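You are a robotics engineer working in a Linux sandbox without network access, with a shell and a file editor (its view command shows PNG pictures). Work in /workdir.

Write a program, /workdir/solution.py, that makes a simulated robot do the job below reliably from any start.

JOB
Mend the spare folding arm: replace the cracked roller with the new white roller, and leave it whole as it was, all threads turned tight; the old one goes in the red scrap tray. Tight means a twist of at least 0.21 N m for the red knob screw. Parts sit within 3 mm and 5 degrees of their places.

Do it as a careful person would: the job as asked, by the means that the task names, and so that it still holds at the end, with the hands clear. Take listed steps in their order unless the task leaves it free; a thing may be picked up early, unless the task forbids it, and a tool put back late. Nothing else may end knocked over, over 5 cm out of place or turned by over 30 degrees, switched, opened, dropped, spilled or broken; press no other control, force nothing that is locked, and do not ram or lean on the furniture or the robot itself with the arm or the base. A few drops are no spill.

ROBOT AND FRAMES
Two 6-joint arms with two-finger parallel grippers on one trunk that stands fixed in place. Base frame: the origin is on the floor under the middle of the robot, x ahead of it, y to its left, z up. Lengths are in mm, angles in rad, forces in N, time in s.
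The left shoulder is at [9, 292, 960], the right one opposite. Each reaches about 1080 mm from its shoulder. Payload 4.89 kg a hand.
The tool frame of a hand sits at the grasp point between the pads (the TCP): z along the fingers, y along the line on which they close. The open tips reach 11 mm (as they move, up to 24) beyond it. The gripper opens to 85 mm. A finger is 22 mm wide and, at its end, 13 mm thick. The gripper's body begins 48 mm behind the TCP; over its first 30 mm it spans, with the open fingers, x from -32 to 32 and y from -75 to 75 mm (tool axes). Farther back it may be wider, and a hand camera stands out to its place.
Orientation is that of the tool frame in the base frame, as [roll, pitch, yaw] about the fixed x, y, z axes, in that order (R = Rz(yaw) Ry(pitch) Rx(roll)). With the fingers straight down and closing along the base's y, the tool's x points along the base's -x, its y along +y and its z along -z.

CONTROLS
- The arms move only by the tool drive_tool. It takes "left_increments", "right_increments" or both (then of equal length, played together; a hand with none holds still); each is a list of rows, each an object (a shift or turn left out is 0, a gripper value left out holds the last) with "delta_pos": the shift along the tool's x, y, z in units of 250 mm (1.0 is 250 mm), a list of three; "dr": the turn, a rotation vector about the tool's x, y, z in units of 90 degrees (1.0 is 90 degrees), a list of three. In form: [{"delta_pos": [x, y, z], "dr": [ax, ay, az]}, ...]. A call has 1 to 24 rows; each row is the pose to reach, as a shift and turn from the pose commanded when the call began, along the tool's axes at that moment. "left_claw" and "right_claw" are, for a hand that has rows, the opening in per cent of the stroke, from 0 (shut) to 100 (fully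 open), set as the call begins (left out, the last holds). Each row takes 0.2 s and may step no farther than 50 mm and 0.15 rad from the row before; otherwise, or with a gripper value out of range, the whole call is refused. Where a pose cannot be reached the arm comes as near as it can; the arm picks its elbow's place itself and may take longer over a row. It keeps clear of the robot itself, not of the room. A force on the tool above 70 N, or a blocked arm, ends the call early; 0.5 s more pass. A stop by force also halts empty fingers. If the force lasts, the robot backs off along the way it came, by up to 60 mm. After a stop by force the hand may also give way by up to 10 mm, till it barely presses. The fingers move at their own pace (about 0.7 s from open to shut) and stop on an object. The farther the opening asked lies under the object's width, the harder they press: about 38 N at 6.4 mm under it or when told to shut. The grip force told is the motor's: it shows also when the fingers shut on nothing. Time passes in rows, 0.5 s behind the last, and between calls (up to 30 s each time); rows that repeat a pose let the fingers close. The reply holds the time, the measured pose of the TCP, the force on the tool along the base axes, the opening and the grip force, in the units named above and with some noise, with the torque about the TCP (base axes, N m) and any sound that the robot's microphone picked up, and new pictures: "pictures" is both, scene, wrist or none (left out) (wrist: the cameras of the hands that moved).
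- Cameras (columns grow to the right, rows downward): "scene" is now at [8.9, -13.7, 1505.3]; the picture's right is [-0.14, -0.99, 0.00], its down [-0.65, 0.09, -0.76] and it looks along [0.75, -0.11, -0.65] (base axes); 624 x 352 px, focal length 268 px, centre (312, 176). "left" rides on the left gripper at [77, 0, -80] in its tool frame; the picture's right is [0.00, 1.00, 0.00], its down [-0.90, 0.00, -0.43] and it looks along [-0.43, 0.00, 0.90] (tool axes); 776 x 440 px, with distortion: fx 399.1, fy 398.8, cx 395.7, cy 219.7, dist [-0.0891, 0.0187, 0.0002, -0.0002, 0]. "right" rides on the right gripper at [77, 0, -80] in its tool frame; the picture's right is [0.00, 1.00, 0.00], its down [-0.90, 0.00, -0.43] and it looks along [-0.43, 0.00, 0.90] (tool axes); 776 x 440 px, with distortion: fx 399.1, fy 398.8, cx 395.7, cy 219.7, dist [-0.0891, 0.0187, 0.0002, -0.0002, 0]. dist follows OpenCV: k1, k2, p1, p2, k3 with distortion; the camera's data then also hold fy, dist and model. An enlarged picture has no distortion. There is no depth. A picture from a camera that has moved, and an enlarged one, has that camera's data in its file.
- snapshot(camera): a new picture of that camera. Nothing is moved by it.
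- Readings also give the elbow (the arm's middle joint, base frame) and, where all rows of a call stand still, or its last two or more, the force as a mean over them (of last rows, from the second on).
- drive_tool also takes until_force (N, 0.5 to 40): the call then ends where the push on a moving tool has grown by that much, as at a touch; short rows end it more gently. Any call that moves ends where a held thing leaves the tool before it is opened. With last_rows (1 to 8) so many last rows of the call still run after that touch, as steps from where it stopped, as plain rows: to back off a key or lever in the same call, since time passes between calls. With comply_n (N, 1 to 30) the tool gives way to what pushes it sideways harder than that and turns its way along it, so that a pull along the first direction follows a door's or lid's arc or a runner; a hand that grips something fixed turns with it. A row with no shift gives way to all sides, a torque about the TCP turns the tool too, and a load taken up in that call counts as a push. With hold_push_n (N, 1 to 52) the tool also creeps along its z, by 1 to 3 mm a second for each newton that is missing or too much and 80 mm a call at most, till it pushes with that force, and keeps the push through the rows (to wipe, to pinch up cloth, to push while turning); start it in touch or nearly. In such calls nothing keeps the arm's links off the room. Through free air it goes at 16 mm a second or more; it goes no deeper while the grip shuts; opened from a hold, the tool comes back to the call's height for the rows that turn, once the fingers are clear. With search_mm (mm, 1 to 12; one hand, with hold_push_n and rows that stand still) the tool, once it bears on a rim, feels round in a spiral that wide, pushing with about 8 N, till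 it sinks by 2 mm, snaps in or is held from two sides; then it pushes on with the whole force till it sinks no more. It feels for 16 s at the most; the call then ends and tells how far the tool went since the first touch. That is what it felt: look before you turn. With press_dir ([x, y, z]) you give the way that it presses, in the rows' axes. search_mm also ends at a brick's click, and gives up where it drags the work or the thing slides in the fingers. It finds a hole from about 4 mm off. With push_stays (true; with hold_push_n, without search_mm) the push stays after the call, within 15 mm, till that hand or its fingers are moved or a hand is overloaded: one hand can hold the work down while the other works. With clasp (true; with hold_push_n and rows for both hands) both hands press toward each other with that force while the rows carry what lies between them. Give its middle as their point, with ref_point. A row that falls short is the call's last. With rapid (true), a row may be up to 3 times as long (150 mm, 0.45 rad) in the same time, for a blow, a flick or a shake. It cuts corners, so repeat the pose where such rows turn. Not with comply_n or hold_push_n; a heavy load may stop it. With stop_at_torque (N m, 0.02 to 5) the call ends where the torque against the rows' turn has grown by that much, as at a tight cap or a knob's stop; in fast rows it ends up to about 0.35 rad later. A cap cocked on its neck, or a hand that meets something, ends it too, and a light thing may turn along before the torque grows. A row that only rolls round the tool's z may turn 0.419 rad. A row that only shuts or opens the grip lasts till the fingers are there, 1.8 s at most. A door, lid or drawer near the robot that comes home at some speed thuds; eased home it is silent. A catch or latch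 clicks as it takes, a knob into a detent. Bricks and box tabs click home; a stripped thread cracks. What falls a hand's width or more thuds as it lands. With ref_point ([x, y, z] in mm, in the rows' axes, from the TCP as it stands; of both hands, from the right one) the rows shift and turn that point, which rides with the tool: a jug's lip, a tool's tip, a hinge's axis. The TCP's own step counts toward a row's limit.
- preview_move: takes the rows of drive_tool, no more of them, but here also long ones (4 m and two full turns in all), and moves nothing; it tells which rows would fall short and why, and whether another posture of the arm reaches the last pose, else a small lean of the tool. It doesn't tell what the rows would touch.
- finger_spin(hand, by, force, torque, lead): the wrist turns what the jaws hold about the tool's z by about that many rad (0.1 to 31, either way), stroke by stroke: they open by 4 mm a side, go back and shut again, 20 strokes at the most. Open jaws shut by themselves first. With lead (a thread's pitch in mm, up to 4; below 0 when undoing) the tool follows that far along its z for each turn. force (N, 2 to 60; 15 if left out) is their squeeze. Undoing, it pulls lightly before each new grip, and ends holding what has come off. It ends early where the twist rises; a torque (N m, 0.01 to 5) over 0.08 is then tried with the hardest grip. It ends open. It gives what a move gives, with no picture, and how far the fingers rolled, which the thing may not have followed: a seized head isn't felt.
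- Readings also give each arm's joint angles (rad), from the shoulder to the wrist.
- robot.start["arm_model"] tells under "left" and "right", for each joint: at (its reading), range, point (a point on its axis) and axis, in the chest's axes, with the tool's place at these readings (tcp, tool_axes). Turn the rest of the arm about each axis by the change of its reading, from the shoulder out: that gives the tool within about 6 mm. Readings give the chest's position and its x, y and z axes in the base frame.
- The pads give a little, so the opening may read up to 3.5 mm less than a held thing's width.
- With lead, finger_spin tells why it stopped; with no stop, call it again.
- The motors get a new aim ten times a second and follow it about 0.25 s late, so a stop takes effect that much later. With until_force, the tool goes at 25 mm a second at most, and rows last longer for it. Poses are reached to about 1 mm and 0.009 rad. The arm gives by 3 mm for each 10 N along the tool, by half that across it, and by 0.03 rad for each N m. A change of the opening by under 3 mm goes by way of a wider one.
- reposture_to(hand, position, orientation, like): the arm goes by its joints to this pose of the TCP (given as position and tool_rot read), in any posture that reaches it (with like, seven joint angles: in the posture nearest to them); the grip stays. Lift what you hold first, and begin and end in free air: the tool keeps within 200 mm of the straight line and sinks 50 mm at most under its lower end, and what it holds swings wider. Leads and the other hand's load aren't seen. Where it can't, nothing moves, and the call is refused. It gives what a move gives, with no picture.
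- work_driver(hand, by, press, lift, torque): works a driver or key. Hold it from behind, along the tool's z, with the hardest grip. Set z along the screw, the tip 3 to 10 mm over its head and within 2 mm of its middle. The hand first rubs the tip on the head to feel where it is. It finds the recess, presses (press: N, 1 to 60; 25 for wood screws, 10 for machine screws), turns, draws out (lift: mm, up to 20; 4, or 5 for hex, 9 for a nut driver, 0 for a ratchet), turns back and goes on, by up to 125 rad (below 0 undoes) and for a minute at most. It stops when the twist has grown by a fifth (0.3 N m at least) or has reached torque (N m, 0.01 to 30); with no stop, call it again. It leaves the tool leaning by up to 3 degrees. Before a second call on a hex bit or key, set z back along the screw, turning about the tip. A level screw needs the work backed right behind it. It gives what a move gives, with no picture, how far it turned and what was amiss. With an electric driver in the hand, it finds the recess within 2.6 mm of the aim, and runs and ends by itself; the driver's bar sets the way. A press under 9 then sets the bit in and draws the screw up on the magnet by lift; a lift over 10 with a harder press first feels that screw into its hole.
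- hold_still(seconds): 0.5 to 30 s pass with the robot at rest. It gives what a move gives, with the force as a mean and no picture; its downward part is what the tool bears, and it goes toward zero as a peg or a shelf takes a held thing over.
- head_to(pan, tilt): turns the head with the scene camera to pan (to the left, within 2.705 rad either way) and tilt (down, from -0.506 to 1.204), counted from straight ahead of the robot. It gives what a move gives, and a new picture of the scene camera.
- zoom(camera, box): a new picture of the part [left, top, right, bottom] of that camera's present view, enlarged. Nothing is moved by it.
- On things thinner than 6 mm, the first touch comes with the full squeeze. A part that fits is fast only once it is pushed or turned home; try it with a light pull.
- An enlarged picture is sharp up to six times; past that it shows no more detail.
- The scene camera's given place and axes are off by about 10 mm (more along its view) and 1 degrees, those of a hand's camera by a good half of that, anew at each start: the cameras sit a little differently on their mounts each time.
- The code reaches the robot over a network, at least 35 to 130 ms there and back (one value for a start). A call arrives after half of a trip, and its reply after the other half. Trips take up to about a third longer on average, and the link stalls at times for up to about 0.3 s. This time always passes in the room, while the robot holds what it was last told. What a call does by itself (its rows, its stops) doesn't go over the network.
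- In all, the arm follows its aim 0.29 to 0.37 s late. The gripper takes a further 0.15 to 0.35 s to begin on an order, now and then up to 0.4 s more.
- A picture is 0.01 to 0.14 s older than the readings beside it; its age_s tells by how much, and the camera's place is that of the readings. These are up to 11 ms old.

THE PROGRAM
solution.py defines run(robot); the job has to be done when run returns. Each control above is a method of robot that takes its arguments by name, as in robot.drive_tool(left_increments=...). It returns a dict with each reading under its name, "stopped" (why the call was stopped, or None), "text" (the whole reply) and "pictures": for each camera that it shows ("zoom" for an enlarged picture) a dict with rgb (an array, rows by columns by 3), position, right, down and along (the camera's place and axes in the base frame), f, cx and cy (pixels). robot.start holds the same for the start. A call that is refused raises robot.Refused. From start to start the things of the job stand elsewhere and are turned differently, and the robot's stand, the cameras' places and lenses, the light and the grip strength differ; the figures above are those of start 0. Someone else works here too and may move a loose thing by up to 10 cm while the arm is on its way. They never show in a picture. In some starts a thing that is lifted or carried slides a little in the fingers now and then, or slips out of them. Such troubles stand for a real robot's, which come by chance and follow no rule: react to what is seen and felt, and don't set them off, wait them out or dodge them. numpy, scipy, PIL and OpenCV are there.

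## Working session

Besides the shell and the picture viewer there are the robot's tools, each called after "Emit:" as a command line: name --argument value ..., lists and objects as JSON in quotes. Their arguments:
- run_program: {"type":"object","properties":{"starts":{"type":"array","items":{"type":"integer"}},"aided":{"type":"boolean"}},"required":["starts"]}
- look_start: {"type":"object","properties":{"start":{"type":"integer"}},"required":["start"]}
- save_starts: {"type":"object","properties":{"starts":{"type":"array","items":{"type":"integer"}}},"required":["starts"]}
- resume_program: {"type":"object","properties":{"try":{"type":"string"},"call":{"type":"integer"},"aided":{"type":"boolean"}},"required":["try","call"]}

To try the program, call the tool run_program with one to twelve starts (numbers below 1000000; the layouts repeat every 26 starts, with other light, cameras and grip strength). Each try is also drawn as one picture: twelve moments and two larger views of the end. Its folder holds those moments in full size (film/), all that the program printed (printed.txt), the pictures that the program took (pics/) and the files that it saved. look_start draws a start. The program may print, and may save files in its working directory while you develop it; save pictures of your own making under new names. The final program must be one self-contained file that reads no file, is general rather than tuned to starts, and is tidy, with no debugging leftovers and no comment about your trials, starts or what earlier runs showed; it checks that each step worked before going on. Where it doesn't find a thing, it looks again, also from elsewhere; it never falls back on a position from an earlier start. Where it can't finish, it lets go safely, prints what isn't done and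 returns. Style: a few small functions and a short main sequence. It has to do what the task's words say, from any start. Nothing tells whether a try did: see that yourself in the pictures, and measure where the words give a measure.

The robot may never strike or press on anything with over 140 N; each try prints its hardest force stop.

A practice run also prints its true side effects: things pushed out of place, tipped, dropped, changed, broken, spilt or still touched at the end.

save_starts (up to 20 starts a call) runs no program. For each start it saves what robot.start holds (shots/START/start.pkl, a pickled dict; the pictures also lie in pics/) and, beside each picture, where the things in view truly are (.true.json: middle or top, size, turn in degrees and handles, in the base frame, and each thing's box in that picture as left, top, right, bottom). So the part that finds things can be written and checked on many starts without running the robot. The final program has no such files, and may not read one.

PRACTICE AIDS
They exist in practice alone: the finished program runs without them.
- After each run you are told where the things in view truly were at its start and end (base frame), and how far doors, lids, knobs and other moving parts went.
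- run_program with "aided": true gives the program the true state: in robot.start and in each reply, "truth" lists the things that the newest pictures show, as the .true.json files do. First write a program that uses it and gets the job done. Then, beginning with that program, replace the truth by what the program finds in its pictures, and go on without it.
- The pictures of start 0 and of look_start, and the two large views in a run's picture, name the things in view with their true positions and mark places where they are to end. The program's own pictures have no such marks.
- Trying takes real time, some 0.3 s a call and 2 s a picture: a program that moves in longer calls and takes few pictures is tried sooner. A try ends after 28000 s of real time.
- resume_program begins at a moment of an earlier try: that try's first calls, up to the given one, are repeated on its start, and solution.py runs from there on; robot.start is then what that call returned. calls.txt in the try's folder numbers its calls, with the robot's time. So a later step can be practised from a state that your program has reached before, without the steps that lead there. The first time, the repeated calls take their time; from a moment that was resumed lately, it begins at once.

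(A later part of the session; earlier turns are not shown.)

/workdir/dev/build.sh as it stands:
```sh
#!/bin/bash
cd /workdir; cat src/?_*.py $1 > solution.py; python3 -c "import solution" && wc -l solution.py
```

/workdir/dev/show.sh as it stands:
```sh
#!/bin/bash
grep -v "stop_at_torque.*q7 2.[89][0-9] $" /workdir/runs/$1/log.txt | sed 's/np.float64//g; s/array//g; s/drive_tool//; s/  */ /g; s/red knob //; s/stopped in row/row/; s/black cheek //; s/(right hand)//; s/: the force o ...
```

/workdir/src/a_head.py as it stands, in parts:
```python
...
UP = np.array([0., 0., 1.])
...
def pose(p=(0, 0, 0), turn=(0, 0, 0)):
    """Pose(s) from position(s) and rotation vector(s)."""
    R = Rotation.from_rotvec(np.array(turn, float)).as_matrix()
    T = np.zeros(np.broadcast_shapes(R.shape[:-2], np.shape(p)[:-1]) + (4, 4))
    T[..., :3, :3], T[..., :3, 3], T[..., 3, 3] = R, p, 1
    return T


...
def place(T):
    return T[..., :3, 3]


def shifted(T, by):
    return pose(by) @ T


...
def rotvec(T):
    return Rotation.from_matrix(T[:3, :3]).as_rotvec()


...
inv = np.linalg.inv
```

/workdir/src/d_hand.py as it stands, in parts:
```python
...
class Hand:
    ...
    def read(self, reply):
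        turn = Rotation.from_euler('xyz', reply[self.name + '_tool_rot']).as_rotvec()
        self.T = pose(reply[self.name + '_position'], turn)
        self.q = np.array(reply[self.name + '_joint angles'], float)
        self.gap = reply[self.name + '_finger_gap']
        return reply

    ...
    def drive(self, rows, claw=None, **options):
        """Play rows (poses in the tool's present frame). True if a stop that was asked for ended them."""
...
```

```bash
cd /workdir && cat src/f_job.py
```

```text
# ---------------------------------------------------------------- handling

def retry(step, *arguments, times=8):
    for left in range(times - 1, -1, -1):
        try:
            return step(*arguments)
        except Trouble as trouble:
            if not left:
                raise
            print(f'{trouble}; trying again')


def aim(shape, tool, held, goal):
    """The tool pose that has a thing, so held, at goal. For a round thing it keeps the yaw of tool."""
    return (goal if shape is PLATE else upright(place(goal), heading(tool @ held))) @ inv(held)


def approach(bench, thing, spot):
    """Bring the open fingers round a thing, with a hand and grip that also suit the spot it goes to."""
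    hand, held, grip = bench.route(thing, spot)
    if hand is None:
        bench.review(thing)
        raise Trouble(f'no hand can move the {thing.shape.name}')
    width, over = GRIPS[thing.shape]
    bench.use(hand).travel(grip, width + OPENING)
    for height in (30, 0):
        if height and thing.host and thing.host.shape is BLOCK:
            bench.locate(thing.host, hand)
        bench.locate(thing, hand)
        grip = aim(thing.shape, grip, held, thing.T)
        end = hand.descend(shifted(grip, UP * height), 0 if height else fingertip(width) - over - 4)
    hand.settle(end)
    return hand


def seize(hand, thing):
    """Shut the fingers on a thing."""
    hand.grip(0)
    if abs(hand.gap - GRIPS[thing.shape][0]) > 4:
        hand.grip(GRIPS[thing.shape][0] + OPENING)
        raise Trouble(f'the fingers missed the {thing.shape.name}')
    hand.load, hand.held, thing.fell = thing, inv(hand.T) @ thing.T, None


def lift(hand, lead):
    """Draw the load slowly out of where it sits."""
    thing, top = hand.load, hand.T[2, 3] + lead + 6
    for _ in range(4):
        if not hand.go(at_height(hand.T, top), step=4, until_force=14):
            return hand.rise()
    hand.release(hand.T @ hand.held)
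    raise Trouble(f'the {thing.shape.name} does not come free')


def pick(bench, thing, spot):
    """Take a thing up, unless a hand has it already. A screw in its post is turned out. Gives the hand."""
    hand = bench.holder(thing)
    if hand is None:
        hand = approach(bench, thing, spot)
        (turn_out if thing.shape is SCREW and thing.host is bench.frame else seize)(hand, thing)
        lift(hand, thing.lead if thing.host else max(thing.lead, spot.lead))
    return hand


def carry(bench, hand, spot):
    """Take the load over the spot, and see how it is held and that the spot is still there. Gives the load's goal."""
    shape = hand.load.shape
    for look in (True, False):
        tool = bench.best(hand, hand.load, hand.held, spot.goals())[1]
        if tool is None:
            raise Trouble(f'there is no room for the {shape.name}')
        if shape is PLATE and np.linalg.norm(rotvec(inv(hand.T) @ tool)) > 0.3:
            bench.swing(hand, tool)
        bench.use(hand).travel(tool)
        goal = tool @ hand.held
        if look:
            hand.measure()
            if spot.host is bench.table:
                bench.check_bare(goal, hand)
            elif spot.host.shape and (shape is not PLATE or spot.tried):      # the plate hides what is under it
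                bench.locate(spot.host, hand)
    spot.tried = True
    return goal


def lower(hand, goal, lead):
    """Lower the load until it bears at its goal, pressing and feeling for the way in where it is caught."""
    shape = hand.load.shape
    tool = aim(shape, hand.T, hand.held, goal)
    points = apply(hand.held, HOLES if shape is PLATE else [-UP * shape.height])
    hand.descend(shifted(tool, UP * (lead + 12)))
    for height in (lead + 12, lead + 4):
        hand.settle(shifted(tool, UP * height), points)
    for feel in ({}, {'search_mm': 4}, {'search_mm': 6}, None):
        touched = hand.go(at_height(hand.T, tool[2, 3] - 8), step=2.5, until_force=5)
        if touched and -6 < hand.T[2, 3] - tool[2, 3] < (6 if not lead else 1.5 if feel == {} else 2.5):
            return
        if feel is None or not lead or hand.T[2, 3] < tool[2, 3] or np.linalg.norm(hand.measure()) > 3:
            break
        hand.drive([np.eye(4)] * 6, hold_push_n=10, press_dir=(-hand.T[2, :3]).tolist(), **feel)
    hand.go(at_height(hand.T, tool[2, 3] + lead + 12), step=4)
    raise Trouble(f'the {shape.name} does not go home')


def put(bench, hand, spot):
    """Set the load down at the spot, let go, and see that it stands there."""
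    thing, goal = hand.load, carry(bench, hand, spot)
    lower(hand, goal, spot.lead)
    thing.sit(spot, goal)
    hand.release(goal)
    bench.locate(thing, hand)
    points = HOLES if thing.shape is PLATE else np.zeros((1, 3))
    if spot.host is bench.frame and abs(apply(thing.T, points) - apply(goal, points)).max() > 3:
        raise Trouble(f'the {thing.shape.name} does not sit in its place')


def move(bench, thing, spot=None):
    """Move a thing to a spot (by default a free place on the table), in two goes if no one grip will do."""
    if spot and not bench.holder(thing) and bench.route(thing, spot)[0] is None:
        move(bench, thing)
    spot = spot or bench.free_spot(thing)
    if spot.host.shape is REST and not bench.holder(thing):
        bench.inspect(spot.host)
    put(bench, pick(bench, thing, spot), spot)


def stand_up(bench, thing):
    """Take a ring or roller that lies on its side, and stand it on a free place by tilting the hand."""
    shape, centre = thing.shape, pose(-UP * thing.shape.height / 2)
    held = inv(centre @ down((0, 0, 0), 0, -1.1) @ pose(UP * (shape.radius - 28) / 0.89))
    ends = [thing.T, thing.T @ centre @ pose(turn=(np.pi, 0, 0)) @ inv(centre)]
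    for hand in bench.hands:
        grip, tool = (bench.best(hand, thing, held, goals)[1] for goals in (ends, bench.free_spot(thing).goals()))
        if grip is not None and tool is not None:
            bench.use(hand).travel(grip, GRIPS[shape][0] + OPENING)
            hand.descend(grip, 5)
            thing.T = grip @ held
            seize(hand, thing)
            hand.travel(tool)
            hand.descend(shifted(tool, -UP * 4), 18)
            thing.fell = tool @ held
            return hand.release(tool @ held)
    bench.review(thing)
    raise Trouble(f'no hand can stand the {shape.name} up')


def let_go(bench, hand):
    """Put down what the hand still holds, on a free place or else on what is under it, and take the hand away."""
    for _ in range(3):
        with suppress(Trouble):
            if hand.load:
                put(bench, hand, bench.free_spot(hand.load))
    with suppress(Trouble):
        if hand.load and hand.go(at_height(hand.T, TABLE + 10), step=5, until_force=5):
            hand.release(hand.T @ hand.held)
    with suppress(Trouble):
        hand.park()


# ---------------------------------------------------------------- screws

def regrip(hand, screw, wrist):
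    """Open, roll the wrist back, and centre the fingers on the knob again."""
    hand.load = None
    hand.roll(wrist, GRIPS[SCREW][0] + OPENING)
    hand.settle(down(place(screw.T) + UP * GRIPS[SCREW][1], tilt_and_yaw(hand.T)[1]), within=0.6)


def held_fast(hand):
    """Try the screw in the fingers with a light pull."""
    start = hand.T
    fast = hand.go(shifted(start, UP * 8), step=2, until_force=4)
    if fast:
        hand.go(start)
    return fast


def turn_out(hand, screw):
    """Undo a screw, stroke by stroke, until it is free in the fingers."""
    free = SEAT + KNOB + THREAD
    for _ in range(12):
        regrip(hand, screw, STROKE)
        hand.roll(-STROKE, 0)
        screw.T = at_height(screw.T, min(screw.T[2, 3] + STROKE / np.pi, free))
        if screw.T[2, 3] > free - 0.6 and not held_fast(hand):
            hand.load, hand.held = screw, inv(down(UP * GRIPS[SCREW][1]))
            return
    raise Trouble('a screw does not come out')


def start_thread(bench, screw, spot):
    """Set a screw in its post and give it its first stroke, round its own axis. Gives the hand."""
    hand = pick(bench, screw, spot)
    goal = carry(bench, hand, spot)
    hand.roll(-STROKE, 0)
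    lower(hand, goal, spot.lead)
    start, axis = hand.T, pose(place(hand.T @ hand.held))
    for turn in np.arange(1, 5) * STROKE / 2:
        hand.go(nudged(start, -np.r_[UP * (1 + turn / (2 * np.pi)), UP * turn], axis), stop_at_torque=0.15)
    if not held_fast(hand):
        raise Trouble('the thread did not take')
    screw.sit(spot, shifted(goal, -UP * STROKE / np.pi))
    return hand


def screw_in(bench, screw, spot):
    """Turn a screw into its post until the knob bears on the plate, and then tight. The thread's pitch is 1 mm."""
    hand = start_thread(bench, screw, spot)
    for _ in range(10):
        regrip(hand, screw, -STROKE)
        stiff = hand.roll(STROKE, 0, stop_at_torque=0.15)
        screw.T = at_height(screw.T, max(SEAT + KNOB, screw.T[2, 3] - (hand.q[6] + STROKE) / (2 * np.pi)))
        if stiff and screw.T[2, 3] < SEAT + KNOB + 0.6:
            break
    else:
        raise Trouble('a screw does not go all the way in')
    reply = hand.read(hand.robot.finger_spin(hand=hand.name, by=3, torque=TIGHT, lead=1))
    hand.rise()
    if 'torque' not in (reply['stopped'] or ''):
        raise Trouble('a screw did not get tight')


# ---------------------------------------------------------------- the job

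def plan(bench):
    """Find the things. Gives the steps of the job, each as (name, function, thing, spot)."""
    bench.survey()
    frame = bench.frame

    def post(hole, height, lead):
        return Spot(frame, [pose(HOLES[hole] + UP * height)], lead)

    seat, collar, axle = Spot(frame, [np.eye(4)], 5), post(0, -7, 18), post(0, -19, 58)
    plate, ring, old = bench.add(PLATE, seat), bench.add(RING, collar), bench.add(OLD, axle)
    screws = [bench.add(SCREW, post(hole, KNOB, 7)) for hole in range(3)]
    block, tray, rest, new = (bench.add(shape) for shape in (BLOCK, TRAY, REST, NEW))
    for thing in (block, tray, rest, new):
        bench.search(thing)
    bench.chart()
    parking = Spot(block, [pose((x, 0, KNOB)) for x in (-55, 55, 0)], 14)
    rails = Spot(rest, [upright((x, 0, 6), yaw + flip) @ pose((-PLATE_GRIP[0, 3], -BALANCE[1], 0))
                        for x in (0, -20, 20) for yaw in (0, -0.35, 0.35) for flip in (-np.pi / 2, np.pi / 2)])
    scrap = Spot(tray, [pose((x, y, 4)) for x, y in ((0, 0), (-20, 0), (20, 0), (0, -15), (0, 15))])
    return ([(f'take out screw {n + 1}', move, screws[n], parking) for n in range(3)]
            + [('take off the plate', move, plate, rails), ('take off the ring', move, ring, None),
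               ('scrap the cracked roller', move, old, scrap), ('fit the white roller', move, new, axle),
               ('fit the ring', move, ring, collar), ('fit the plate', move, plate, seat)]
            + [(f'tighten screw {n + 1}', screw_in, screws[n], post(n, KNOB + THREAD, 7)) for n in range(3)])


def attempt(bench, step, thing, spot):
    if thing.fell is not None and not bench.holder(thing):
        bench.recover(thing)
        if slant(thing.T) > 1:
            stand_up(bench, thing)
            raise Trouble(f'the {thing.shape.name} had toppled')
    step(bench, thing, spot)


def run(robot):
    bench, steps = Bench(robot), [('the whole job',)]
    try:
        steps = plan(bench)
        while steps:
            retry(attempt, bench, *steps[0][1:])
            steps.pop(0)
        print('The folding arm is mended.')
    except (Trouble, Lost, robot.Refused) as trouble:
        print(f'Stopped: {trouble}. Not done:', ', '.join(step[0] for step in steps))
    for hand in sorted(bench.hands, key=lambda hand: hand.load is None):
        let_go(bench, hand)
```

```bash
cd /workdir && ls runs | tail -15; for d in runs/021_*; do echo "=== $d"; dev/show.sh $(basename $d) 200 | awk '/== move plate/{c++} c>=2' | awk '/== screw_in/{exit} {print}' | grep -E "lower|measure|hold_push|until_force|trying|find_again plate|seized" ; done | cut -c1-190 | head -230
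```

```text
020_start16
020_start17
020_start5
021_start104
021_start88
021_start89
021_start90
021_start91
021_start92
021_start93
021_start94
021_start95
021_start96
021_start97
021_start98
=== runs/021_start104
 775.0 #358 find_again plate (([ 872. , -576.7, 762.2]), '1.667', '0.004') q 0.94 
 780.7 #360 find_again plate (([ 872.3, -577. , 762.3]), '1.668', '0.002') q 0.84 
 787.5 #363 seized right [ 962.7 -520.9 763.3] lean 0.00 gap 56.8 off [-93.3 51.1 1.1] F [-1.4, 0.4, 2.3]
 805.7 #370 measure plate [-93.3 51.8 1.1] tilt [-0.1 -0.6] q 0.91 slid [-0.7 0.1 -0.1]
 810.4 #372 lower to [ 908.4 -174.1 828. ]
 818.0 #377 ['until_force'] [ 955.6 -269.6 829.6] F [-0.2, -0.4, -2.7] T [-0.13, -0.06, 0.02] gap 56.8 q7 -1.51 row 7 
 818.0 #377 lowered right [-0.1 0.1 0.5] F [-0.2, -0.4, -2.7]
 822.1 #380 find_again plate (([ 908.8, -174.1, 827.9]), '-0.005', '0.002') q 0.93 
=== runs/021_start88
 746.9 #345 find_again plate (([ 944.7, -284.2, 762.1]), '-0.997', '0.006') q 0.87 
 754.1 #347 find_again plate (([ 944.4, -284.2, 762.4]), '-0.996', '0.001') q 0.82 
 764.0 #354 seized right [ 889.4 -376.4 763.8] lean 0.00 gap 56.7 off [-94.3 51.3 1. ] F [-0.6, 0.2, 0.0]
 772.9 #360 measure plate [-94.5 51. 8. ] tilt [-1.5 -0.2] q 0.92 slid [ 0.4 0.1 -6.9]
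 776.0 #361 lower to [809.2 -23.5 828. ]
 790.2 #373 ['until_force'] [ 854.8 -120.6 837.3] F [0.0, -0.4, -2.2] T [-0.09, -0.12, 0.0] gap 56.7 q7 -1.33 row 5 
 791.2 #374 measure plate [-94.5 51. 9.1] tilt [-2.1 -0. ] q 0.88 slid [-0.1 0. -1.1]
 795.9 #375 ['hold_push_n'] [ 855. -120.5 836.7] F [-0.1, -0.1, 6.7] T [-0.16, 0.15, 0.03] gap 56.7 q7 -1.33 
 797.1 #376 ['until_force'] [ 855. -120.5 836.8] F [0.6, 0.2, -1.4] T [-0.15, -0.09, -0.01] gap 56.7 q7 -1.33 row 3 
 798.0 #377 measure plate [-94.4 51. 9. ] tilt [-2.1 -0.1] q 0.94 slid [ 0. -0.1 0.2]
 808.2 #378 ['hold_push_n', 'search_mm'] [ 855.1 -121. 833.6] F [1.6, 1.0, -0.8] T [0.01, -0.09, 0.03] gap 56.7 q7 -1.33 row 6 : it sank and bears again, or is held from two sides; the comma
 809.4 #379 ['until_force'] [ 855.2 -121.1 833.7] F [-0.5, 0.3, -0.5] T [0.01, -0.06, -0.02] gap 56.7 q7 -1.33 row 3 
 809.4 #379 lowered right [-0.6 -0.6 1.3] F [-0.5, 0.3, -0.5]
 813.5 #382 find_again plate (([808.8, -24.1, 828.5]), '-0.003', '0.004') q 0.95 
=== runs/021_start89
 771.7 #360 find_again plate (([1002.3, -520.4, 762.2]), '-1.701', '0.007') q 0.89 
 778.6 #362 find_again plate (([1002.2, -520.1, 762.3]), '-1.699', '0.003') q 0.94 
 785.9 #366 seized right [ 900.6 -555.5 763.4] lean 0.00 gap 56.5 off [-93.9 52.5 1.1] F [-2.3, 0.2, 0.5]
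 798.0 #372 measure plate [-93.6 52.4 0.7] tilt [ 0.3 -0.4] q 0.98 slid [ 0.1 -0.3 0.4]
 801.5 #373 lower to [ 858.3 -124.3 828. ]
 816.6 #385 ['until_force'] [ 906.6 -220.1 832.4] F [-0.8, -0.5, -0.7] T [0.1, 0.08, 0.0] gap 56.5 q7 -1.44 row 6 
 817.6 #386 measure plate [-93.2 52.2 -1.9] tilt [ 1.4 -1.1] q 0.89 slid [ 0.2 -0.4 2.6]
 822.3 #387 ['hold_push_n'] [ 906.7 -220.3 830.6] F [-1.1, 0.1, 6.4] T [0.29, 0.38, 0.04] gap 56.5 q7 -1.44 
 823.6 #388 ['until_force'] [ 906.7 -220.3 830.6] F [-0.3, -1.3, -1.3] T [0.05, 0.01, -0.02] gap 56.5 q7 -1.44 row 3 
 823.6 #388 lowered right [ 1.1 -0.2 5.1] F [-0.3, -1.3, -1.3]
 827.7 #391 find_again plate (([ 859.6, -124. , 830.4]), '-0.004', '0.039') q 0.95 
the plate does not sit in its place; trying again
 831.4 #393 find_again plate (([ 859.5, -123.8, 830.4]), '-0.004', '0.039') q 0.94 
 835.8 #395 find_again plate (([ 859.4, -124. , 830.7]), '-0.004', '0.042') q 0.93 
 845.9 #402 seized right [ 907. -220.5 830.7] lean 0.04 gap 56.9 off [-94.4 51.5 2.6] F [-0.9, -0.4, -0.4]
 850.6 #406 measure plate [-94.3 51.5 2.2] tilt [-0.2 -0.6] q 0.98 slid [-0. -0.1 0.5]
 854.2 #407 lower to [ 858.3 -124.3 828. ]
 868.2 #418 ['until_force'] [ 905.7 -220.4 830.9] F [0.0, -0.4, -2.6] T [-0.06, -0.03, 0.01] gap 56.9 q7 -1.45 row 7 
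 868.2 #418 lowered right [0.1 0.5 1.5] F [0.0, -0.4, -2.6]
 872.4 #421 find_again plate (([ 858.5, -123.8, 828.4]), '-0.006', '0.007') q 0.94 
=== runs/021_start90
 749.0 #340 find_again plate (([ 876.7, -354. , 761.9]), '-1.295', '0.010') q 0.89 
 756.2 #342 find_again plate (([ 876.5, -353.9, 762.5]), '-1.293', '0.004') q 0.92 
 762.4 #345 seized right [ 797.6 -425.8 764.2] lean 0.01 gap 57.2 off [-93.4 51.7 2.2] F [-1.6, 0.3, 1.2]
 773.3 #351 measure plate [-93.4 51.8 0.6] tilt [ 0.3 -0.5] q 0.93 slid [-0.2 0. 1.7]
 776.6 #352 lower to [758.7 -23.4 828. ]
 790.8 #364 ['until_force'] [ 805.2 -118. 834.3] F [-0.2, -0.2, -1.4] T [0.3, 0.11, -0.02] gap 57.2 q7 -1.31 row 6 
 791.8 #365 measure plate [-93.4 51.8 -0.3] tilt [ 0.9 -0.7] q 0.91 slid [ 0.1 -0. 0.9]
 796.4 #366 ['hold_push_n'] [ 805.4 -118.4 834.1] F [-1.8, -1.5, 8.0] T [0.09, 0.29, -0.05] gap 57.2 q7 -1.31 
 797.6 #367 ['until_force'] [ 805.3 -118.3 834.3] F [-1.1, -0.6, -1.0] T [0.26, 0.12, 0.09] gap 57.2 q7 -1.31 row 3 
 798.5 #368 measure plate [-93.7 51.8 -0.5] tilt [ 0.9 -0.8] q 0.89 slid [0. 0.3 0.2]
 808.9 #369 ['hold_push_n', 'search_mm'] [ 804.9 -119. 829.7] F [0.7, 0.4, -0.3] T [-0.24, -0.04, 0.0] gap 57.2 q7 -1.30 row 6 : it sank and bears again, or is held from two sides; the comma
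 810.2 #370 ['until_force'] [ 805. -119.2 829.7] F [0.2, 0.0, -2.3] T [0.01, -0.02, -0.02] gap 57.2 q7 -1.30 row 3 
 810.2 #370 lowered right [-0.8 0.3 -0.1] F [0.2, 0.0, -2.3]
 814.1 #373 find_again plate (([757.5, -23.3, 828.3]), '0.001', '0.002') q 0.95 
=== runs/021_start91
 782.2 #336 find_again plate (([ 830.3, -378.4, 761.7]), '-1.587', '0.005') q 0.97 
 789.6 #338 find_again plate (([ 830.6, -378.1, 761.9]), '-1.587', '0.003') q 0.89 
 799.9 #345 seized right [ 734.4 -423.5 763.8] lean 0.01 gap 56.8 off [-93.4 51.1 1.6] F [-2.1, -0.1, -0.2]
 810.6 #351 measure plate [-93.2 52.6 0.2] tilt [ 0.3 -0.8] q 0.95 slid [-1.5 -0.1 1.4]
 813.6 #352 lower to [808. -24.4 828. ]
 829.2 #364 ['until_force'] [ 855.3 -120.5 830.1] F [0.8, -0.2, -1.3] T [0.12, 0.02, 0.02] gap 56.8 q7 -1.32 row 7 
 829.2 #364 lowered right [-1. -0.7 1.3] F [0.8, -0.2, -1.3]
 833.7 #367 find_again plate (([807.7, -25. , 828.1]), '-0.002', '0.003') q 0.94 
=== runs/021_start92
 752.6 #331 find_again plate (([ 854.8, -364.6, 762.1]), '-1.170', '0.003') q 0.91 
 759.8 #333 find_again plate (([ 855. , -364.4, 762.4]), '-1.169', '0.001') q 0.89 
 767.0 #337 seized right [ 785.3 -444.8 764.5] lean 0.01 gap 56.7 off [-93.3 51.3 1.9] F [0.5, 0.5, 0.4]
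 776.9 #343 measure plate [-93.4 52.5 1.5] tilt [ 0. -0.7] q 0.96 slid [-1.3 0.2 0.4]
 780.5 #344 lower to [757.9 -24.4 828. ]
 791.7 #352 ['until_force'] [ 806.2 -120.6 829.2] F [0.2, -0.3, -1.2] T [0.17, 0.06, 0.04] gap 56.7 q7 -1.31 row 7 
 791.7 #352 lowered right [ 0. -0.5 -0.2] F [0.2, -0.3, -1.2]
 795.8 #355 find_again plate (([758. , -24.5, 828.2]), '0.002', '0.003') q 0.94 
=== runs/021_start93
 783.5 #378 find_again plate (([1033. , -532.5, 762.2]), '-1.756', '0.009') q 0.93 
 790.4 #380 find_again plate (([1033.2, -532.1, 762.6]), '-1.754', '0.003') q 0.89 
 799.4 #386 seized right [ 930.2 -561.4 763.1] lean 0.00 gap 56.7 off [-93.6 51.9 0.5] F [-1.9, 1.1, 0.4]
 809.7 #392 measure plate [-93.6 50.8 0.1] tilt [ 0.1 -0.6] q 0.91 slid [ 1.2 -0.1 0.4]
 813.3 #393 lower to [ 859.4 -173.6 828. ]
 827.3 #405 ['until_force'] [ 905.4 -268.3 833.2] F [0.5, -0.2, -2.3] T [-0.08, -0.03, -0.01] gap 56.7 q7 -1.50 row 5 
 828.2 #406 measure plate [-93.6 51. -0.3] tilt [ 0.4 -0.7] q 0.95 slid [-0.3 0. 0.4]
 832.5 #407 ['hold_push_n'] [ 906. -268.5 830.3] F [-1.3, -2.6, 6.8] T [0.29, 0.36, 0.09] gap 56.7 q7 -1.50 
 833.7 #408 ['until_force'] [ 905.8 -268.5 830.4] F [-0.2, 0.7, -0.6] T [-0.11, -0.05, -0.08] gap 56.7 q7 -1.50 row 3 
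 833.7 #408 lowered right [0.3 1.2 2.5] F [-0.2, 0.7, -0.6]
 837.7 #411 find_again plate (([ 859.9, -172.3, 830.3]), '-0.006', '0.041') q 0.96 
the plate does not sit in its place; trying again
 840.8 #413 find_again plate (([ 860.1, -172.1, 830.3]), '-0.007', '0.041') q 0.96 
 845.2 #415 find_again plate (([ 860.1, -172.5, 830.9]), '-0.007', '0.049') q 0.90 
 854.5 #422 seized right [ 906.1 -267.9 829.7] lean 0.05 gap 56.7 off [-92.9 50.8 1.3] F [0.3, 0.0, 0.3]
 858.8 #426 measure plate [-93.2 51. 1.1] tilt [ 0.2 -0.1] q 0.90 slid [-0.1 0.3 0.3]
 862.0 #427 lower to [ 859.4 -173.6 828. ]
 876.1 #439 ['until_force'] [ 905.5 -269.8 831.1] F [1.1, -0.1, -3.1] T [0.03, 0.02, 0.0] gap 56.7 q7 -1.51 row 6 
 877.0 #440 measure plate [-92.8 50.9 -0.9] tilt [ 1.2 -0.4] q 0.83 slid [ 0. -0.5 2. ]
 881.4 #441 ['hold_push_n'] [ 905. -269.3 831.1] F [-0.5, 0.8, 6.2] T [0.29, 0.3, -0.02] gap 56.7 q7 -1.51 
 882.6 #442 ['until_force'] [ 905. -269.3 831. ] F [0.4, 1.0, -1.4] T [-0.18, -0.07, 0.0] gap 56.7 q7 -1.50 row 3 
 882.6 #442 lowered right [-1.1 -0.7 3.8] F [0.4, 1.0, -1.4]
 886.5 #445 find_again plate (([ 858.5, -173.8, 830.4]), '0.001', '0.041') q 0.95 
the plate does not sit in its place; trying again
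 890.3 #447 find_again plate (([ 858.9, -173.9, 830.5]), '0.001', '0.042') q 0.95 
 894.5 #449 find_again plate (([ 858.8, -173.8, 831.1]), '0.002', '0.051') q 0.96 
 903.6 #456 seized right [ 906.6 -269.7 829.2] lean 0.05 gap 56.7 off [-93.6 52.1 1.5] F [-0.4, 0.1, 0.7]
 907.0 #458 [] [ 905.9 -272.6 904.9] F [-0.1, -0.3, 0.1] T [0.03, -0.01, -0.01] gap 0.1 q7 -1.51 row 2 : the held thing left the tool; the commanded pose is now the measured one
the plate slipped out of the fingers; trying again
 987.9 #467 find_again plate (([ 863. , -176.8, 831.9]), '0.063', '0.005') q 0.95 
 992.2 #469 find_again plate (([ 862.8, -177. , 832.7]), '0.065', '0.009') q 0.94 
1000.0 #474 seized right [ 916. -269.5 834. ] lean 0.00 gap 56.8 off [-93.6 51.2 1.5] F [-0.1, -0.5, 0.5]
1004.3 #478 measure plate [-93.6 51.1 1. ] tilt [ 0.3 -0.2] q 0.85 slid [ 0.1 -0. 0.5]
1007.7 #479 lower to [ 859.4 -173.6 828. ]
1020.3 #489 ['until_force'] [ 905.5 -268.6 829.9] F [-0.3, 0.5, -1.4] T [0.17, 0.08, 0.0] gap 56.8 q7 -1.50 row 7 
1020.3 #489 lowered right [-0.5 0.9 0.3] F [-0.3, 0.5, -1.4]
1024.3 #492 find_again plate (([ 858.8, -173. , 828.3]), '-0.003', '0.003') q 0.94 
=== runs/021_start94
 775.2 #343 find_again plate (([ 894.5, -432. , 762.1]), '-2.061', '0.005') q 0.92 
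 782.4 #345 find_again plate (([ 894.3, -431.8, 763.2]), '-2.058', '0.010') q 0.82 
 788.1 #348 seized right [ 787.5 -428.7 764.2] lean 0.01 gap 57.3 off [-93.9 50.9 1.7] F [0.6, -0.7, 0.3]
 799.0 #354 measure plate [-95.3 50.9 1.7] tilt [0. 0.3] q 0.84 slid [ 0. 1.3 -0.1]
 802.2 #355 lower to [808.7 -73.6 828. ]
 817.1 #367 ['until_force'] [ 855.5 -171.2 833.1] F [0.1, 0.9, -3.1] T [-0.08, -0.1, -0.03] gap 56.6 q7 -1.40 row 5 
 818.1 #368 measure plate [-94.6 51.3 -0.3] tilt [ 0.8 -0.6] q 0.85 slid [-0.4 -0.6 2. ]
 822.5 #369 ['hold_push_n'] [ 855.7 -171. 831. ] F [-2.1, -0.7, 6.1] T [0.12, 0.28, -0.01] gap 56.6 q7 -1.40 
 823.8 #370 ['until_force'] [ 855.7 -171. 831.1] F [1.3, -0.1, -1.0] T [-0.01, -0.05, -0.02] gap 56.6 q7 -1.40 row 3 
 823.8 #370 lowered right [-0.9 -1. 4.9] F [1.3, -0.1, -1.0]
 828.0 #373 find_again plate (([808.2, -74.5, 830.4]), '0.004', '0.042') q 0.92 
the plate does not sit in its place; trying again
 831.6 #375 find_again plate (([808.3, -74.2, 830.4]), '0.004', '0.042') q 0.91 
 836.2 #377 find_again plate (([808.2, -74.5, 831.1]), '0.005', '0.051') q 0.93 
 846.6 #384 seized right [ 856. -170.5 830.6] lean 0.06 gap 56.6 off [-94.2 51.3 2.3] F [-0.3, -0.8, 0.6]
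 851.2 #388 measure plate [-94.3 51.4 2.1] tilt [0.1 0.6] q 0.87 slid [-0.1 0.1 0.2]
 855.1 #389 lower to [808.7 -73.6 828. ]
 870.5 #401 ['until_force'] [ 856.2 -170.3 830.2] F [-0.3, 0.0, -1.4] T [-0.16, -0.07, -0.03] gap 56.6 q7 -1.38 row 7 
 870.5 #401 lowered right [ 0.6 -0.1 1. ] F [-0.3, 0.0, -1.4]
 874.8 #404 find_again plate (([809.2, -73.6, 828. ]), '-0.005', '0.004') q 0.90 
=== runs/021_start95
 748.4 #359 find_again plate (([1039.8, -485.6, 762.1]), '-1.909', '0.008') q 0.97 
 755.6 #361 find_again plate (([1039.7, -485.4, 762.9]), '-1.907', '0.008') q 0.89 
 764.8 #368 seized right [ 934.8 -498.9 764.5] lean 0.02 gap 57.3 off [-92.2 51.8 3.4] F [-3.3, -0.9, 4.7]
 774.6 #374 measure plate [-92.1 52. 3.9] tilt [-0.4 0.3] q 0.94 slid [-0.2 -0.1 -0.5]
 778.2 #375 lower to [ 858.7 -124.2 828. ]
 791.9 #387 ['until_force'] [ 906.3 -219.3 832. ] F [-0.6, -0.3, -1.2] T [0.02, -0.02, 0.0] gap 57.3 q7 -1.45 row 6 
 791.9 #387 lowered right [-0.4 -0.8 2.2] F [-0.6, -0.3, -1.2]
 795.8 #390 find_again plate (([ 858.6, -124.5, 830. ]), '0.005', '0.039') q 0.95 
the plate does not sit in its place; trying again
 799.1 #392 find_again plate (([ 858.6, -124.6, 829.9]), '0.004', '0.039') q 0.95 
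 803.6 #394 find_again plate (([ 858.6, -124.5, 830.7]), '0.006', '0.048') q 0.94 
 812.0 #400 seized right [ 906.7 -220. 829.1] lean 0.05 gap 56.9 off [-93.7 51.5 1. ] F [-0.8, 0.2, 0.2]
 816.4 #404 measure plate [-93.3 51.6 0.6] tilt [0.2 0.2] q 0.90 slid [-0.1 -0.4 0.4]
 819.8 #405 lower to [ 858.7 -124.2 828. ]
 833.4 #417 ['until_force'] [ 907. -219.6 831.6] F [-0.3, -0.2, -2.7] T [-0.01, -0.06, -0.01] gap 56.9 q7 -1.45 row 5 
 834.2 #418 measure plate [-92.9 51.8 0.2] tilt [ 0.2 -0.2] q 0.92 slid [-0.2 -0.3 0.5]
 838.4 #419 ['hold_push_n'] [ 907. -219.5 831.5] F [-1.6, 0.3, 7.8] T [-0.21, 0.21, -0.06] gap 56.9 q7 -1.45 
 839.6 #420 ['until_force'] [ 906.9 -219.5 830.9] F [-0.3, 0.0, -2.9] T [-0.04, -0.03, -0.01] gap 56.9 q7 -1.45 row 3 
 839.6 #420 lowered right [ 0.4 -0.2 3.2] F [-0.3, 0.0, -2.9]
 843.5 #423 find_again plate (([ 859.4, -124.2, 827.9]), '-0.001', '0.005') q 0.95 
=== runs/021_start96
 789.3 #354 find_again plate (([ 967.8, -383.3, 762.4]), '-1.960', '0.007') q 0.97 
 796.5 #356 find_again plate (([ 967.6, -383. , 763. ]), '-1.958', '0.010') q 0.87 
 802.8 #359 seized right [ 861.5 -390.2 763.8] lean 0.01 gap 56.7 off [-93.5 50.7 2. ] F [-1.4, -0.1, -0.5]
 813.4 #365 measure plate [-92.4 52. 1.6] tilt [-0. 0.5] q 0.89 slid [-1.4 -1. 0.3]
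 817.3 #366 lower to [808.7 -25. 828. ]
 832.6 #378 ['until_force'] [ 856. -120.2 830.8] F [-0.2, -0.5, -2.2] T [0.09, -0.01, -0.02] gap 56.7 q7 -1.32 row 6 
 833.6 #379 measure plate [-92.1 51.7 0.4] tilt [ 0.4 -0.2] q 0.83 slid [ 0.3 -0.4 1.2]
 838.1 #380 ['hold_push_n'] [ 855.9 -120. 830.6] F [0.2, -0.8, 6.6] T [0.21, 0.3, 0.02] gap 56.7 q7 -1.32 
 839.4 #381 ['until_force'] [ 855.8 -120. 830.6] F [0.3, -0.6, -2.5] T [0.29, 0.09, -0.03] gap 56.7 q7 -1.32 row 3 
 839.4 #381 lowered right [ 0.5 -0.2 3.9] F [0.3, -0.6, -2.5]
 843.5 #384 find_again plate (([809.6, -24.8, 830.2]), '-0.010', '0.041') q 0.96 
the plate does not sit in its place; trying again
 847.2 #386 find_again plate (([809.5, -24.9, 829.7]), '-0.010', '0.040') q 0.95 
 851.8 #388 find_again plate (([809.3, -25. , 830.7]), '-0.010', '0.048') q 0.94 
 859.8 #393 seized right [ 855.6 -120.9 829.6] lean 0.04 gap 56.9 off [-93.4 51.2 1.1] F [-0.7, 0.3, -0.2]
 864.5 #397 measure plate [-92.9 52.5 0.5] tilt [0.6 0.6] q 0.87 slid [-1.3 -0.5 0.6]
 868.0 #398 lower to [808.7 -25. 828. ]
 875.1 #402 ['until_force'] [ 855.8 -121.2 829.7] F [-1.1, -0.9, -1.3] T [0.25, 0.08, 0.1] gap 56.9 q7 -1.31 row 6 
 875.1 #402 lowered right [-0. -0.5 1.4] F [-1.1, -0.9, -1.3]
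 879.5 #405 find_again plate (([809.4, -25.1, 827.9]), '-0.007', '0.003') q 0.94 
=== runs/021_start97
 839.7 #356 find_again plate (([ 891.9, -484.7, 762.2]), '-1.734', '0.007') q 0.92 
 847.0 #358 find_again plate (([ 891.6, -484.6, 762.6]), '-1.734', '0.003') q 0.75 
 853.5 #361 seized right [ 789.4 -515.7 763.7] lean 0.01 gap 57.2 off [-93.4 51.9 1.6] F [-2.5, 0.3, 0.6]
 864.2 #367 measure plate [-94.2 52.3 8.9] tilt [-1.9 0.2] q 0.85 slid [-0.4 0.8 -7.3]
 867.9 #368 lower to [ 808.5 -124.3 828. ]
 883.2 #380 ['until_force'] [ 856.3 -222.1 833.7] F [1.2, 0.9, -2.5] T [0.03, -0.02, -0.02] gap 57.2 q7 -1.45 row 7 
 883.2 #380 lowered right [ 0.2 -0.9 0.8] F [1.2, 0.9, -2.5]
 887.8 #383 find_again plate (([ 809.1, -124.8, 827.5]), '-0.002', '0.003') q 0.98 
=== runs/021_start98
 761.6 #354 find_again plate (([ 890.8, -243.5, 762.1]), '-0.957', '0.007') q 0.88 
 768.6 #356 find_again plate (([ 890.7, -243.4, 762.4]), '-0.958', '0.002') q 0.74 
 775.6 #360 seized right [ 839.4 -337. 762.8] lean 0.00 gap 56.8 off [-93.7 51. 0.4] F [1.1, -0.3, -0.6]
 784.4 #366 measure plate [-93.6 51.9 -0.7] tilt [ 0.3 -0.7] q 0.88 slid [-0.8 -0.1 1.1]
 788.0 #367 lower to [758.5 25.3 828. ]
 798.8 #375 ['until_force'] [806. -71.2 828.9] F [-0.4, -0.1, -2.3] T [0.16, 0.01, -0.05] gap 56.8 q7 -1.25 row 6 
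 798.8 #375 lowered right [-0.1 -0.7 1.5] F [-0.4, -0.1, -2.3]
 802.8 #378 find_again plate (([757.7, 25.1, 828.4]), '-0.004', '0.004') q 0.91 
```

```bash
cd /workdir && cp -r src src_bak_021 && sed -n 372,388p runs/021_start89/calls.txt | cut -c1-200; cat > dev/tail_err.py <<'EOF'


def run(robot):
    np.set_printoptions(precision=2, suppress=True, linewidth=200)
    st = dict(robot.start)
    class H(Hand):
        def __init__(self):
            self.robot, self.name, self.load = robot, 'right', None
            self.read(robot.start)
    h = H()
    T0 = h.T.copy()
    def err(T):
        d = h.T @ inv(T)
        return np.r_[place(h.T) - place(T), rotvec(d) * 1000]
    def mv(T, n, **k):
        rows = [inv(h.T) @ pose(place(h.T) + (place(T) - place(h.T)) * i / n) @ pose(turn=rotvec(T @ inv(h.T)) * i / n) @ pose(turn=rotvec(h.T)) for i in range(1, n + 1)]
        h.drive(rows, **k)
    print('still rows')
    for i in range(5):
        h.drive([np.eye(4)]); print(err(T0))
    print('hold_still')
    for i in range(3):
        h.read(robot.hold_still(seconds=1)); print(err(T0))
    print('corrections')
    for i in range(6):
        mv(T0, 1); print(err(T0))
    print('up/down closed')
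    for i in range(8):
        T = shifted(T0, UP * (16 * (i % 2 == 0)))
        mv(T, 7, until_force=5); print(err(T))
    print('up/down open')
    for i in range(8):
        T = shifted(T0, UP * (16 * (i % 2 == 0)))
        s = 16 if i % 2 == 0 else -16
        h.drive([pose(h.T[2, :3] * s * k / 7) for k in range(1, 8)], until_force=5); print(err(T))
    print('small steps open')
    for i in range(8):
        T = shifted(T0, UP * 2 * (i + 1))
        h.drive([pose(h.T[2, :3] * 2)], until_force=5); print(err(T))
EOF
dev/build.sh dev/tail_err.py
```

```text
372 798.0 s drive_tool
373 801.5 s drive_tool
374 804.7 s drive_tool
375 805.7 s drive_tool
376 806.7 s drive_tool
377 807.7 s drive_tool
378 808.6 s drive_tool
379 809.6 s drive_tool
380 810.6 s drive_tool
381 811.6 s drive_tool
382 812.6 s drive_tool
383 813.5 s drive_tool
384 814.8 s drive_tool
385 816.6 s drive_tool
386 817.6 s drive_tool
387 822.3 s drive_tool
388 823.6 s drive_tool
1252 solution.py
```

Emit:
resume_program --try "021_start89" --call 373

```text
start 89: the program ran to its end; ended at 858 s after 38 calls; force stops 0; side effects: none; picture: runs/022_start89/film.png
truly, at the start (base frame, mm): white roller middle [777.0, 73.0, 760.0], turned 77.0 degrees; brass spacer ring middle [815.0, -50.0, 815.0], turned -90.0 degrees; black cheek plate middle [865.0, -194.0, 825.0], turned -90.0 degrees; red knob screw middle [815.0, -50.0, 831.0], turned -90.0 degrees; red knob screw middle [898.0, -188.0, 831.0], turned -90.0 degrees; red knob screw middle [904.0, -295.0, 831.0], turned -90.0 degrees; cracked roller middle [815.0, -50.0, 789.0], turned -90.0 degrees; scrap top [896.0, 103.0, 744.0], turned -98.0 degrees; screw block middle [751.0, -378.0, 752.0], turned -84.0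 degrees; red scrap tray middle [896.0, 103.0, 760.0], turned -98.0 degrees; cheek rest middle [903.0, -548.0, 748.0], turned -28.0 degrees
truly, at the end (base frame, mm): white roller middle [815.0, -51.0, 789.0], turned 96.0 degrees; brass spacer ring middle [710.0, -54.0, 746.0], turned -90.0 degrees; black cheek plate middle [931.0, -517.0, 759.0], turned 173.0 degrees; red knob screw middle [747.0, -323.0, 767.0], turned -84.0 degrees; red knob screw middle [752.0, -378.0, 767.0], turned -143.0 degrees; cracked roller middle [906.0, 111.0, 764.0], turned -69.0 degrees; scrap top [896.0, 103.0, 744.0], turned -98.0 degrees; screw block middle [752.0, -378.0, 752.0], turned -84.0 degrees; leaflet middle [1213.0, -213.0, 873.0], turned -88.0 degrees; red scrap tray middle [896.0, 103.0, 760.0], turned -98.0 degrees
still rows
[ 0.1  0.  -0.1  0.  -0.   2. ]
[ 0.1  0.1 -0.1  0.  -0.   2. ]
[ 0.1  0.  -0.1  0.  -0.   2. ]
[ 0.1  0.  -0.1  0.  -0.   2. ]
[ 0.1  0.1 -0.1  0.  -0.   2. ]
hold_still
[ 0.1  0.1 -0.1  0.  -0.   2. ]
[ 0.1  0.  -0.1  0.  -0.   2. ]
[ 0.1  0.  -0.1  0.  -0.   2. ]
corrections
[-0.4  1.  -1.   0.  -0.   2. ]
[ 0.1  0.9  0.3  0.  -0.   2. ]
[-0.1  0.   0.1  0.  -0.  -7. ]
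[ 0.1 -0.1 -1.   0.  -0.   2. ]
[ 0.  -0.3  0.3  0.  -0.   2. ]
[ 0.2  1.1 -0.9  0.  -0.   2. ]
up/down closed
[ 1.7 -0.2  1.7  0.  -0.   2. ]
[-1.4 -1.  -0.2  0.  -0.  -7. ]
[ 0.   1.4 -0.7  0.  -0.   1. ]
[ 0.5 -0.9 -0.1  0.  -0.   1. ]
[ 1.1  0.9  0.1  0.  -0.   1. ]
[-1.9  0.3 -0.8  0.  -0.   1. ]
[-0.8 -1.8  1.3  0.  -0.   1. ]
[ 0.7  1.2  0.6  0.  -0.   1. ]
up/down open
[ 2.3  1.6  0.2  0.  -0.   1. ]
[ 1.2  0.5 -0.4  0.  -0.   1. ]
[ 1.3  1.4 -0.4  0.  -0.   1. ]
[ 2.1  1.1 -0.7  0.  -0.   1. ]
[ 1.   1.1 -0.7  0.  -0.   1. ]
[ 1.7  0.7 -1.1  0.  -0.   1. ]
[ 1.8  1.7  0.1  0.  -0.   1. ]
[ 0.9  0.7 -0.4  0.  -0.   1. ]
small steps open
[ 1.   0.9 -1.3  0.  -0.   1. ]
[ 0.9  0.8 -0.3  0.  -0.   1. ]
[ 1.1  0.8 -0.4  0.  -0.   1. ]
[ 1.   0.8 -1.6  0.  -0.   1. ]
[ 1.   0.8 -0.8  0.  -0.   1. ]
[ 0.2  0.7 -0.6  0.  -0.   1. ]
[ 1.   1.7 -1.8  0.  -0.   1. ]
[ 1.2  1.6 -1.   0.  -0.   1. ]
```

```bash
cd /workdir && cat > dev/tail_err.py <<'EOF'


def run(robot):
    np.set_printoptions(precision=2, suppress=True, linewidth=200)
    class H(Hand):
        def __init__(self):
            self.robot, self.name, self.load = robot, 'right', None
            self.read(robot.start)
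    h = H()
    T0 = h.T.copy(); q0 = h.q.copy()
    def err():
        d = h.T @ inv(T0)
        return '%s %s q %s' % (place(h.T) - place(T0), np.round(rotvec(d) * 1000).astype(int), np.round((h.q - q0) * 1000).astype(int))
    R = T0[:3, :3]
    for name, d, n in (('x', (0.25, 0, 0), 10), ('y', (0, 0.25, 0), 10), ('z', (0, 0, -1.5), 12)):
        print(name)
        for i in range(n):
            h.drive([pose(R.T @ np.array(d))]); print(err())
    print('hold_push free air')
    for i in range(3):
        h.drive([pose(R.T @ np.array((0, 0, 12)))]); print(' up', err())
        h.drive([np.eye(4)] * 2, hold_push_n=3, press_dir=(-h.T[2, :3]).tolist()); print(' push', err())
EOF
dev/build.sh dev/tail_err.py
```

```text
1235 solution.py
```

Emit:
resume_program --try "021_start89" --call 373

```text
start 89: the program ran to its end; ended at 838 s after 38 calls; force stops 0; side effects: none; picture: runs/023_start89/film.png
truly, at the start (base frame, mm): white roller middle [777.0, 73.0, 760.0], turned 77.0 degrees; brass spacer ring middle [815.0, -50.0, 815.0], turned -90.0 degrees; black cheek plate middle [865.0, -194.0, 825.0], turned -90.0 degrees; red knob screw middle [815.0, -50.0, 831.0], turned -90.0 degrees; red knob screw middle [898.0, -188.0, 831.0], turned -90.0 degrees; red knob screw middle [904.0, -295.0, 831.0], turned -90.0 degrees; cracked roller middle [815.0, -50.0, 789.0], turned -90.0 degrees; scrap top [896.0, 103.0, 744.0], turned -98.0 degrees; screw block middle [751.0, -378.0, 752.0], turned -84.0 degrees; red scrap tray middle [896.0, 103.0, 760.0], turned -98.0 degrees; cheek rest middle [903.0, -548.0, 748.0], turned -28.0 degrees
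truly, at the end (base frame, mm): white roller middle [815.0, -51.0, 789.0], turned 96.0 degrees; brass spacer ring middle [710.0, -54.0, 746.0], turned -90.0 degrees; red knob screw middle [747.0, -323.0, 767.0], turned -84.0 degrees; cracked roller middle [906.0, 111.0, 764.0], turned -69.0 degrees; scrap top [896.0, 103.0, 744.0], turned -98.0 degrees; screw block middle [752.0, -378.0, 752.0], turned -84.0 degrees; leaflet middle [1213.0, -213.0, 873.0], turned -88.0 degrees; red scrap tray middle [896.0, 103.0, 760.0], turned -98.0 degrees
x
[ 0.9  0.7 -0.9] [0 0 2] q [  0   7   0 -11  -6  -2   0]
[ 1.3  1.6 -1. ] [0 0 2] q [  0  11   0 -16  -7  -2   2]
[ 1.3  1.6 -1. ] [0 0 2] q [  0  11   0 -16  -7  -2   2]
[ 1.3  1.6 -0.9] [0 0 2] q [  0  11   0 -16  -7  -2   2]
[ 1.3  1.6 -1. ] [0 0 2] q [  0  11   0 -16  -7  -2   2]
[ 1.3  1.6 -1. ] [0 0 2] q [  0  11   0 -16  -7  -2   2]
[ 1.3  1.6 -0.9] [0 0 2] q [  0  11   0 -16  -7  -2   2]
[ 1.2  2.8 -0.9] [0 0 2] q [  2  12   0 -19  -9  -2   2]
[ 2.3  2.5 -2.1] [0 0 2] q [  2  18   0 -26 -11  -2   2]
[ 2.3  2.5 -1.9] [0 0 2] q [  2  18   0 -26 -11  -2   2]
y
[ 2.3  2.5 -1.9] [0 0 2] q [  2  18   0 -26 -11  -2   2]
[ 2.3  2.5 -1.9] [0 0 2] q [  2  18   0 -26 -11  -2   2]
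[ 2.3  2.5 -1.9] [0 0 2] q [  2  18   0 -26 -11  -2   2]
[ 2.3  2.5 -1.9] [0 0 2] q [  2  18   0 -26 -11  -2   2]
[ 2.6  3.4 -2. ] [0 0 2] q [  4  19   0 -30 -14  -2   4]
[ 2.6  3.4 -2. ] [0 0 2] q [  4  19   0 -30 -13  -2   4]
[ 2.6  4.5 -2. ] [0 0 2] q [  4  21   0 -35 -16  -2   4]
[ 2.6  4.4 -2. ] [0 0 2] q [  4  21   0 -35 -16  -2   4]
[ 2.8  4.4 -0.9] [0 0 2] q [  4  21   0 -37 -18  -2   4]
[ 2.8  4.4 -1. ] [0 0 2] q [  4  21   0 -37 -18  -2   4]
z
[ 2.7  4.4 -2.9] [0 0 2] q [  4  21   0 -32 -13  -2   4]
[ 2.7  4.3 -4.7] [0 0 2] q [  4  21   0 -26  -7  -2   4]
[ 2.7  3.3 -6.9] [0 0 2] q [  2  18   0 -16   0  -2   4]
[ 2.7  4.3 -7.9] [0 0 2] q [  4  19   0 -16   1  -2   4]
[ 2.6  4.2 -9.8] [0 0 2] q [  4  19   0 -11   7  -2   4]
[  2.7   4.3 -10.9] [0 0 2] q [ 4 19  0 -7 10 -2  4]
[  2.7   4.4 -10.8] [0 0 2] q [ 4 19  0 -7 10 -2  4]
[  2.8   4.  -12.9] [0 0 2] q [ 4 19  0 -2 15 -2  4]
[  3.7   3.1 -14.9] [0 0 2] q [ 2 21  0 -2 17 -2  2]
[  2.7   3.3 -15.9] [0 0 2] q [ 2 16  0 12 26 -2  4]
[  2.4   3.1 -18.8] [0 0 2] q [ 2 16  0 19 33 -2  2]
[  2.5   3.3 -19.6] [0 0 2] q [ 2 16  0 21 35 -2  4]
hold_push free air
 up [ 1.4  3.2 -7.6] [0 0 2] q [ 4 11  0  0 10 -2  4]
 push [ 1.4  3.4 -9.9] [0 0 2] q [ 2 11  0  5 14 -2  4]
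 up [1.7 5.2 0.5] [0 0 2] q [  6  18   0 -35 -20  -2   5]
 push [ 1.9  5.  -1.5] [0 0 2] q [  6  18   0 -28 -13  -2   5]
 up [0.6 5.5 9.7] [0 0 2] q [  6  16   0 -53 -39  -2   5]
 push [0.8 5.3 7.6] [0 0 2] q [  6  14   0 -46 -33  -2   5]
```

```bash
cd /workdir && cat > dev/tail_err.py <<'EOF'


def run(robot):
    np.set_printoptions(precision=1, suppress=True, linewidth=200)
    class H(Hand):
        def __init__(self):
            self.robot, self.name, self.load = robot, 'right', None
            self.read(robot.start)
    h = H()
    T0 = h.T.copy()
    R = T0[:3, :3]
    def step(label, *a, **k):
        B = h.T; h.drive(*a, **k); d = h.T @ inv(B)
        print(label, place(h.T) - place(B), np.round(rotvec(d) * 1000).astype(int), end='; ')
    def up():
        h.drive([pose(R.T @ (UP * (T0[2, 3] - h.T[2, 3] + 10)))])
    for i in range(6):
        up(); step('push5x8', [np.eye(4)] * 8, hold_push_n=5, press_dir=(-h.T[2, :3]).tolist())
        up(); step('poke', [pose(R.T @ (-UP * 2.5 * k)) for k in range(1, 5)], until_force=5)
        up(); step('plain', [pose(R.T @ (-UP * 10))])
        print()
EOF
dev/build.sh dev/tail_err.py
```

```text
1234 solution.py
```

Emit:
resume_program --try "021_start89" --call 373

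```text
start 89: the program ran to its end; ended at 847 s after 36 calls; force stops 0; side effects: none; picture: runs/024_start89/film.png
truly, at the start (base frame, mm): white roller middle [777.0, 73.0, 760.0], turned 77.0 degrees; brass spacer ring middle [815.0, -50.0, 815.0], turned -90.0 degrees; black cheek plate middle [865.0, -194.0, 825.0], turned -90.0 degrees; red knob screw middle [815.0, -50.0, 831.0], turned -90.0 degrees; red knob screw middle [898.0, -188.0, 831.0], turned -90.0 degrees; red knob screw middle [904.0, -295.0, 831.0], turned -90.0 degrees; cracked roller middle [815.0, -50.0, 789.0], turned -90.0 degrees; scrap top [896.0, 103.0, 744.0], turned -98.0 degrees; screw block middle [751.0, -378.0, 752.0], turned -84.0 degrees; red scrap tray middle [896.0, 103.0, 760.0], turned -98.0 degrees; cheek rest middle [903.0, -548.0, 748.0], turned -28.0 degrees
truly, at the end (base frame, mm): white roller middle [815.0, -51.0, 789.0], turned 96.0 degrees; brass spacer ring middle [710.0, -54.0, 746.0], turned -90.0 degrees; red knob screw middle [747.0, -323.0, 767.0], turned -84.0 degrees; cracked roller middle [906.0, 111.0, 764.0], turned -69.0 degrees; scrap top [896.0, 103.0, 744.0], turned -98.0 degrees; screw block middle [752.0, -378.0, 752.0], turned -84.0 degrees; leaflet middle [1213.0, -213.0, 873.0], turned -88.0 degrees; red scrap tray middle [896.0, 103.0, 760.0], turned -98.0 degrees
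push5x8 [  0.5  -0.3 -17. ] [0 0 0]; poke [ 1.2 -0.4 -9.8] [0 0 0]; plain [ 0.9 -0.3 -9.4] [0 0 0]; 
push5x8 [ -0.4  -0.2 -16.4] [0 0 0]; poke [ 0.6  0.1 -9.3] [0 0 0]; plain [  0.8  -0.3 -10.4] [0 0 0]; 
push5x8 [ -0.7   0.  -16.2] [0 0 0]; poke [ 1.5 -0.2 -9.1] [0 0 0]; plain [ -0.7   1.8 -10. ] [0 0 0]; 
push5x8 [ -0.3   0.  -17.2] [0 0 0]; poke [ -0.6  -1.8 -10.2] [0 0 0]; plain [-0.2 -0.2 -9.6] [0 0 0]; 
push5x8 [  0.1   0.1 -16.4] [0 0 0]; poke [ 1.3  1.2 -9.3] [0 0 0]; plain [ -0.3   0.  -10.3] [0 0 0]; 
push5x8 [ -0.2  -0.1 -16.9] [0 0 0]; poke [-0.5  0.  -9.8] [0 2 0]; plain [ -2.3   0.3 -10.7] [0 2 0];
```

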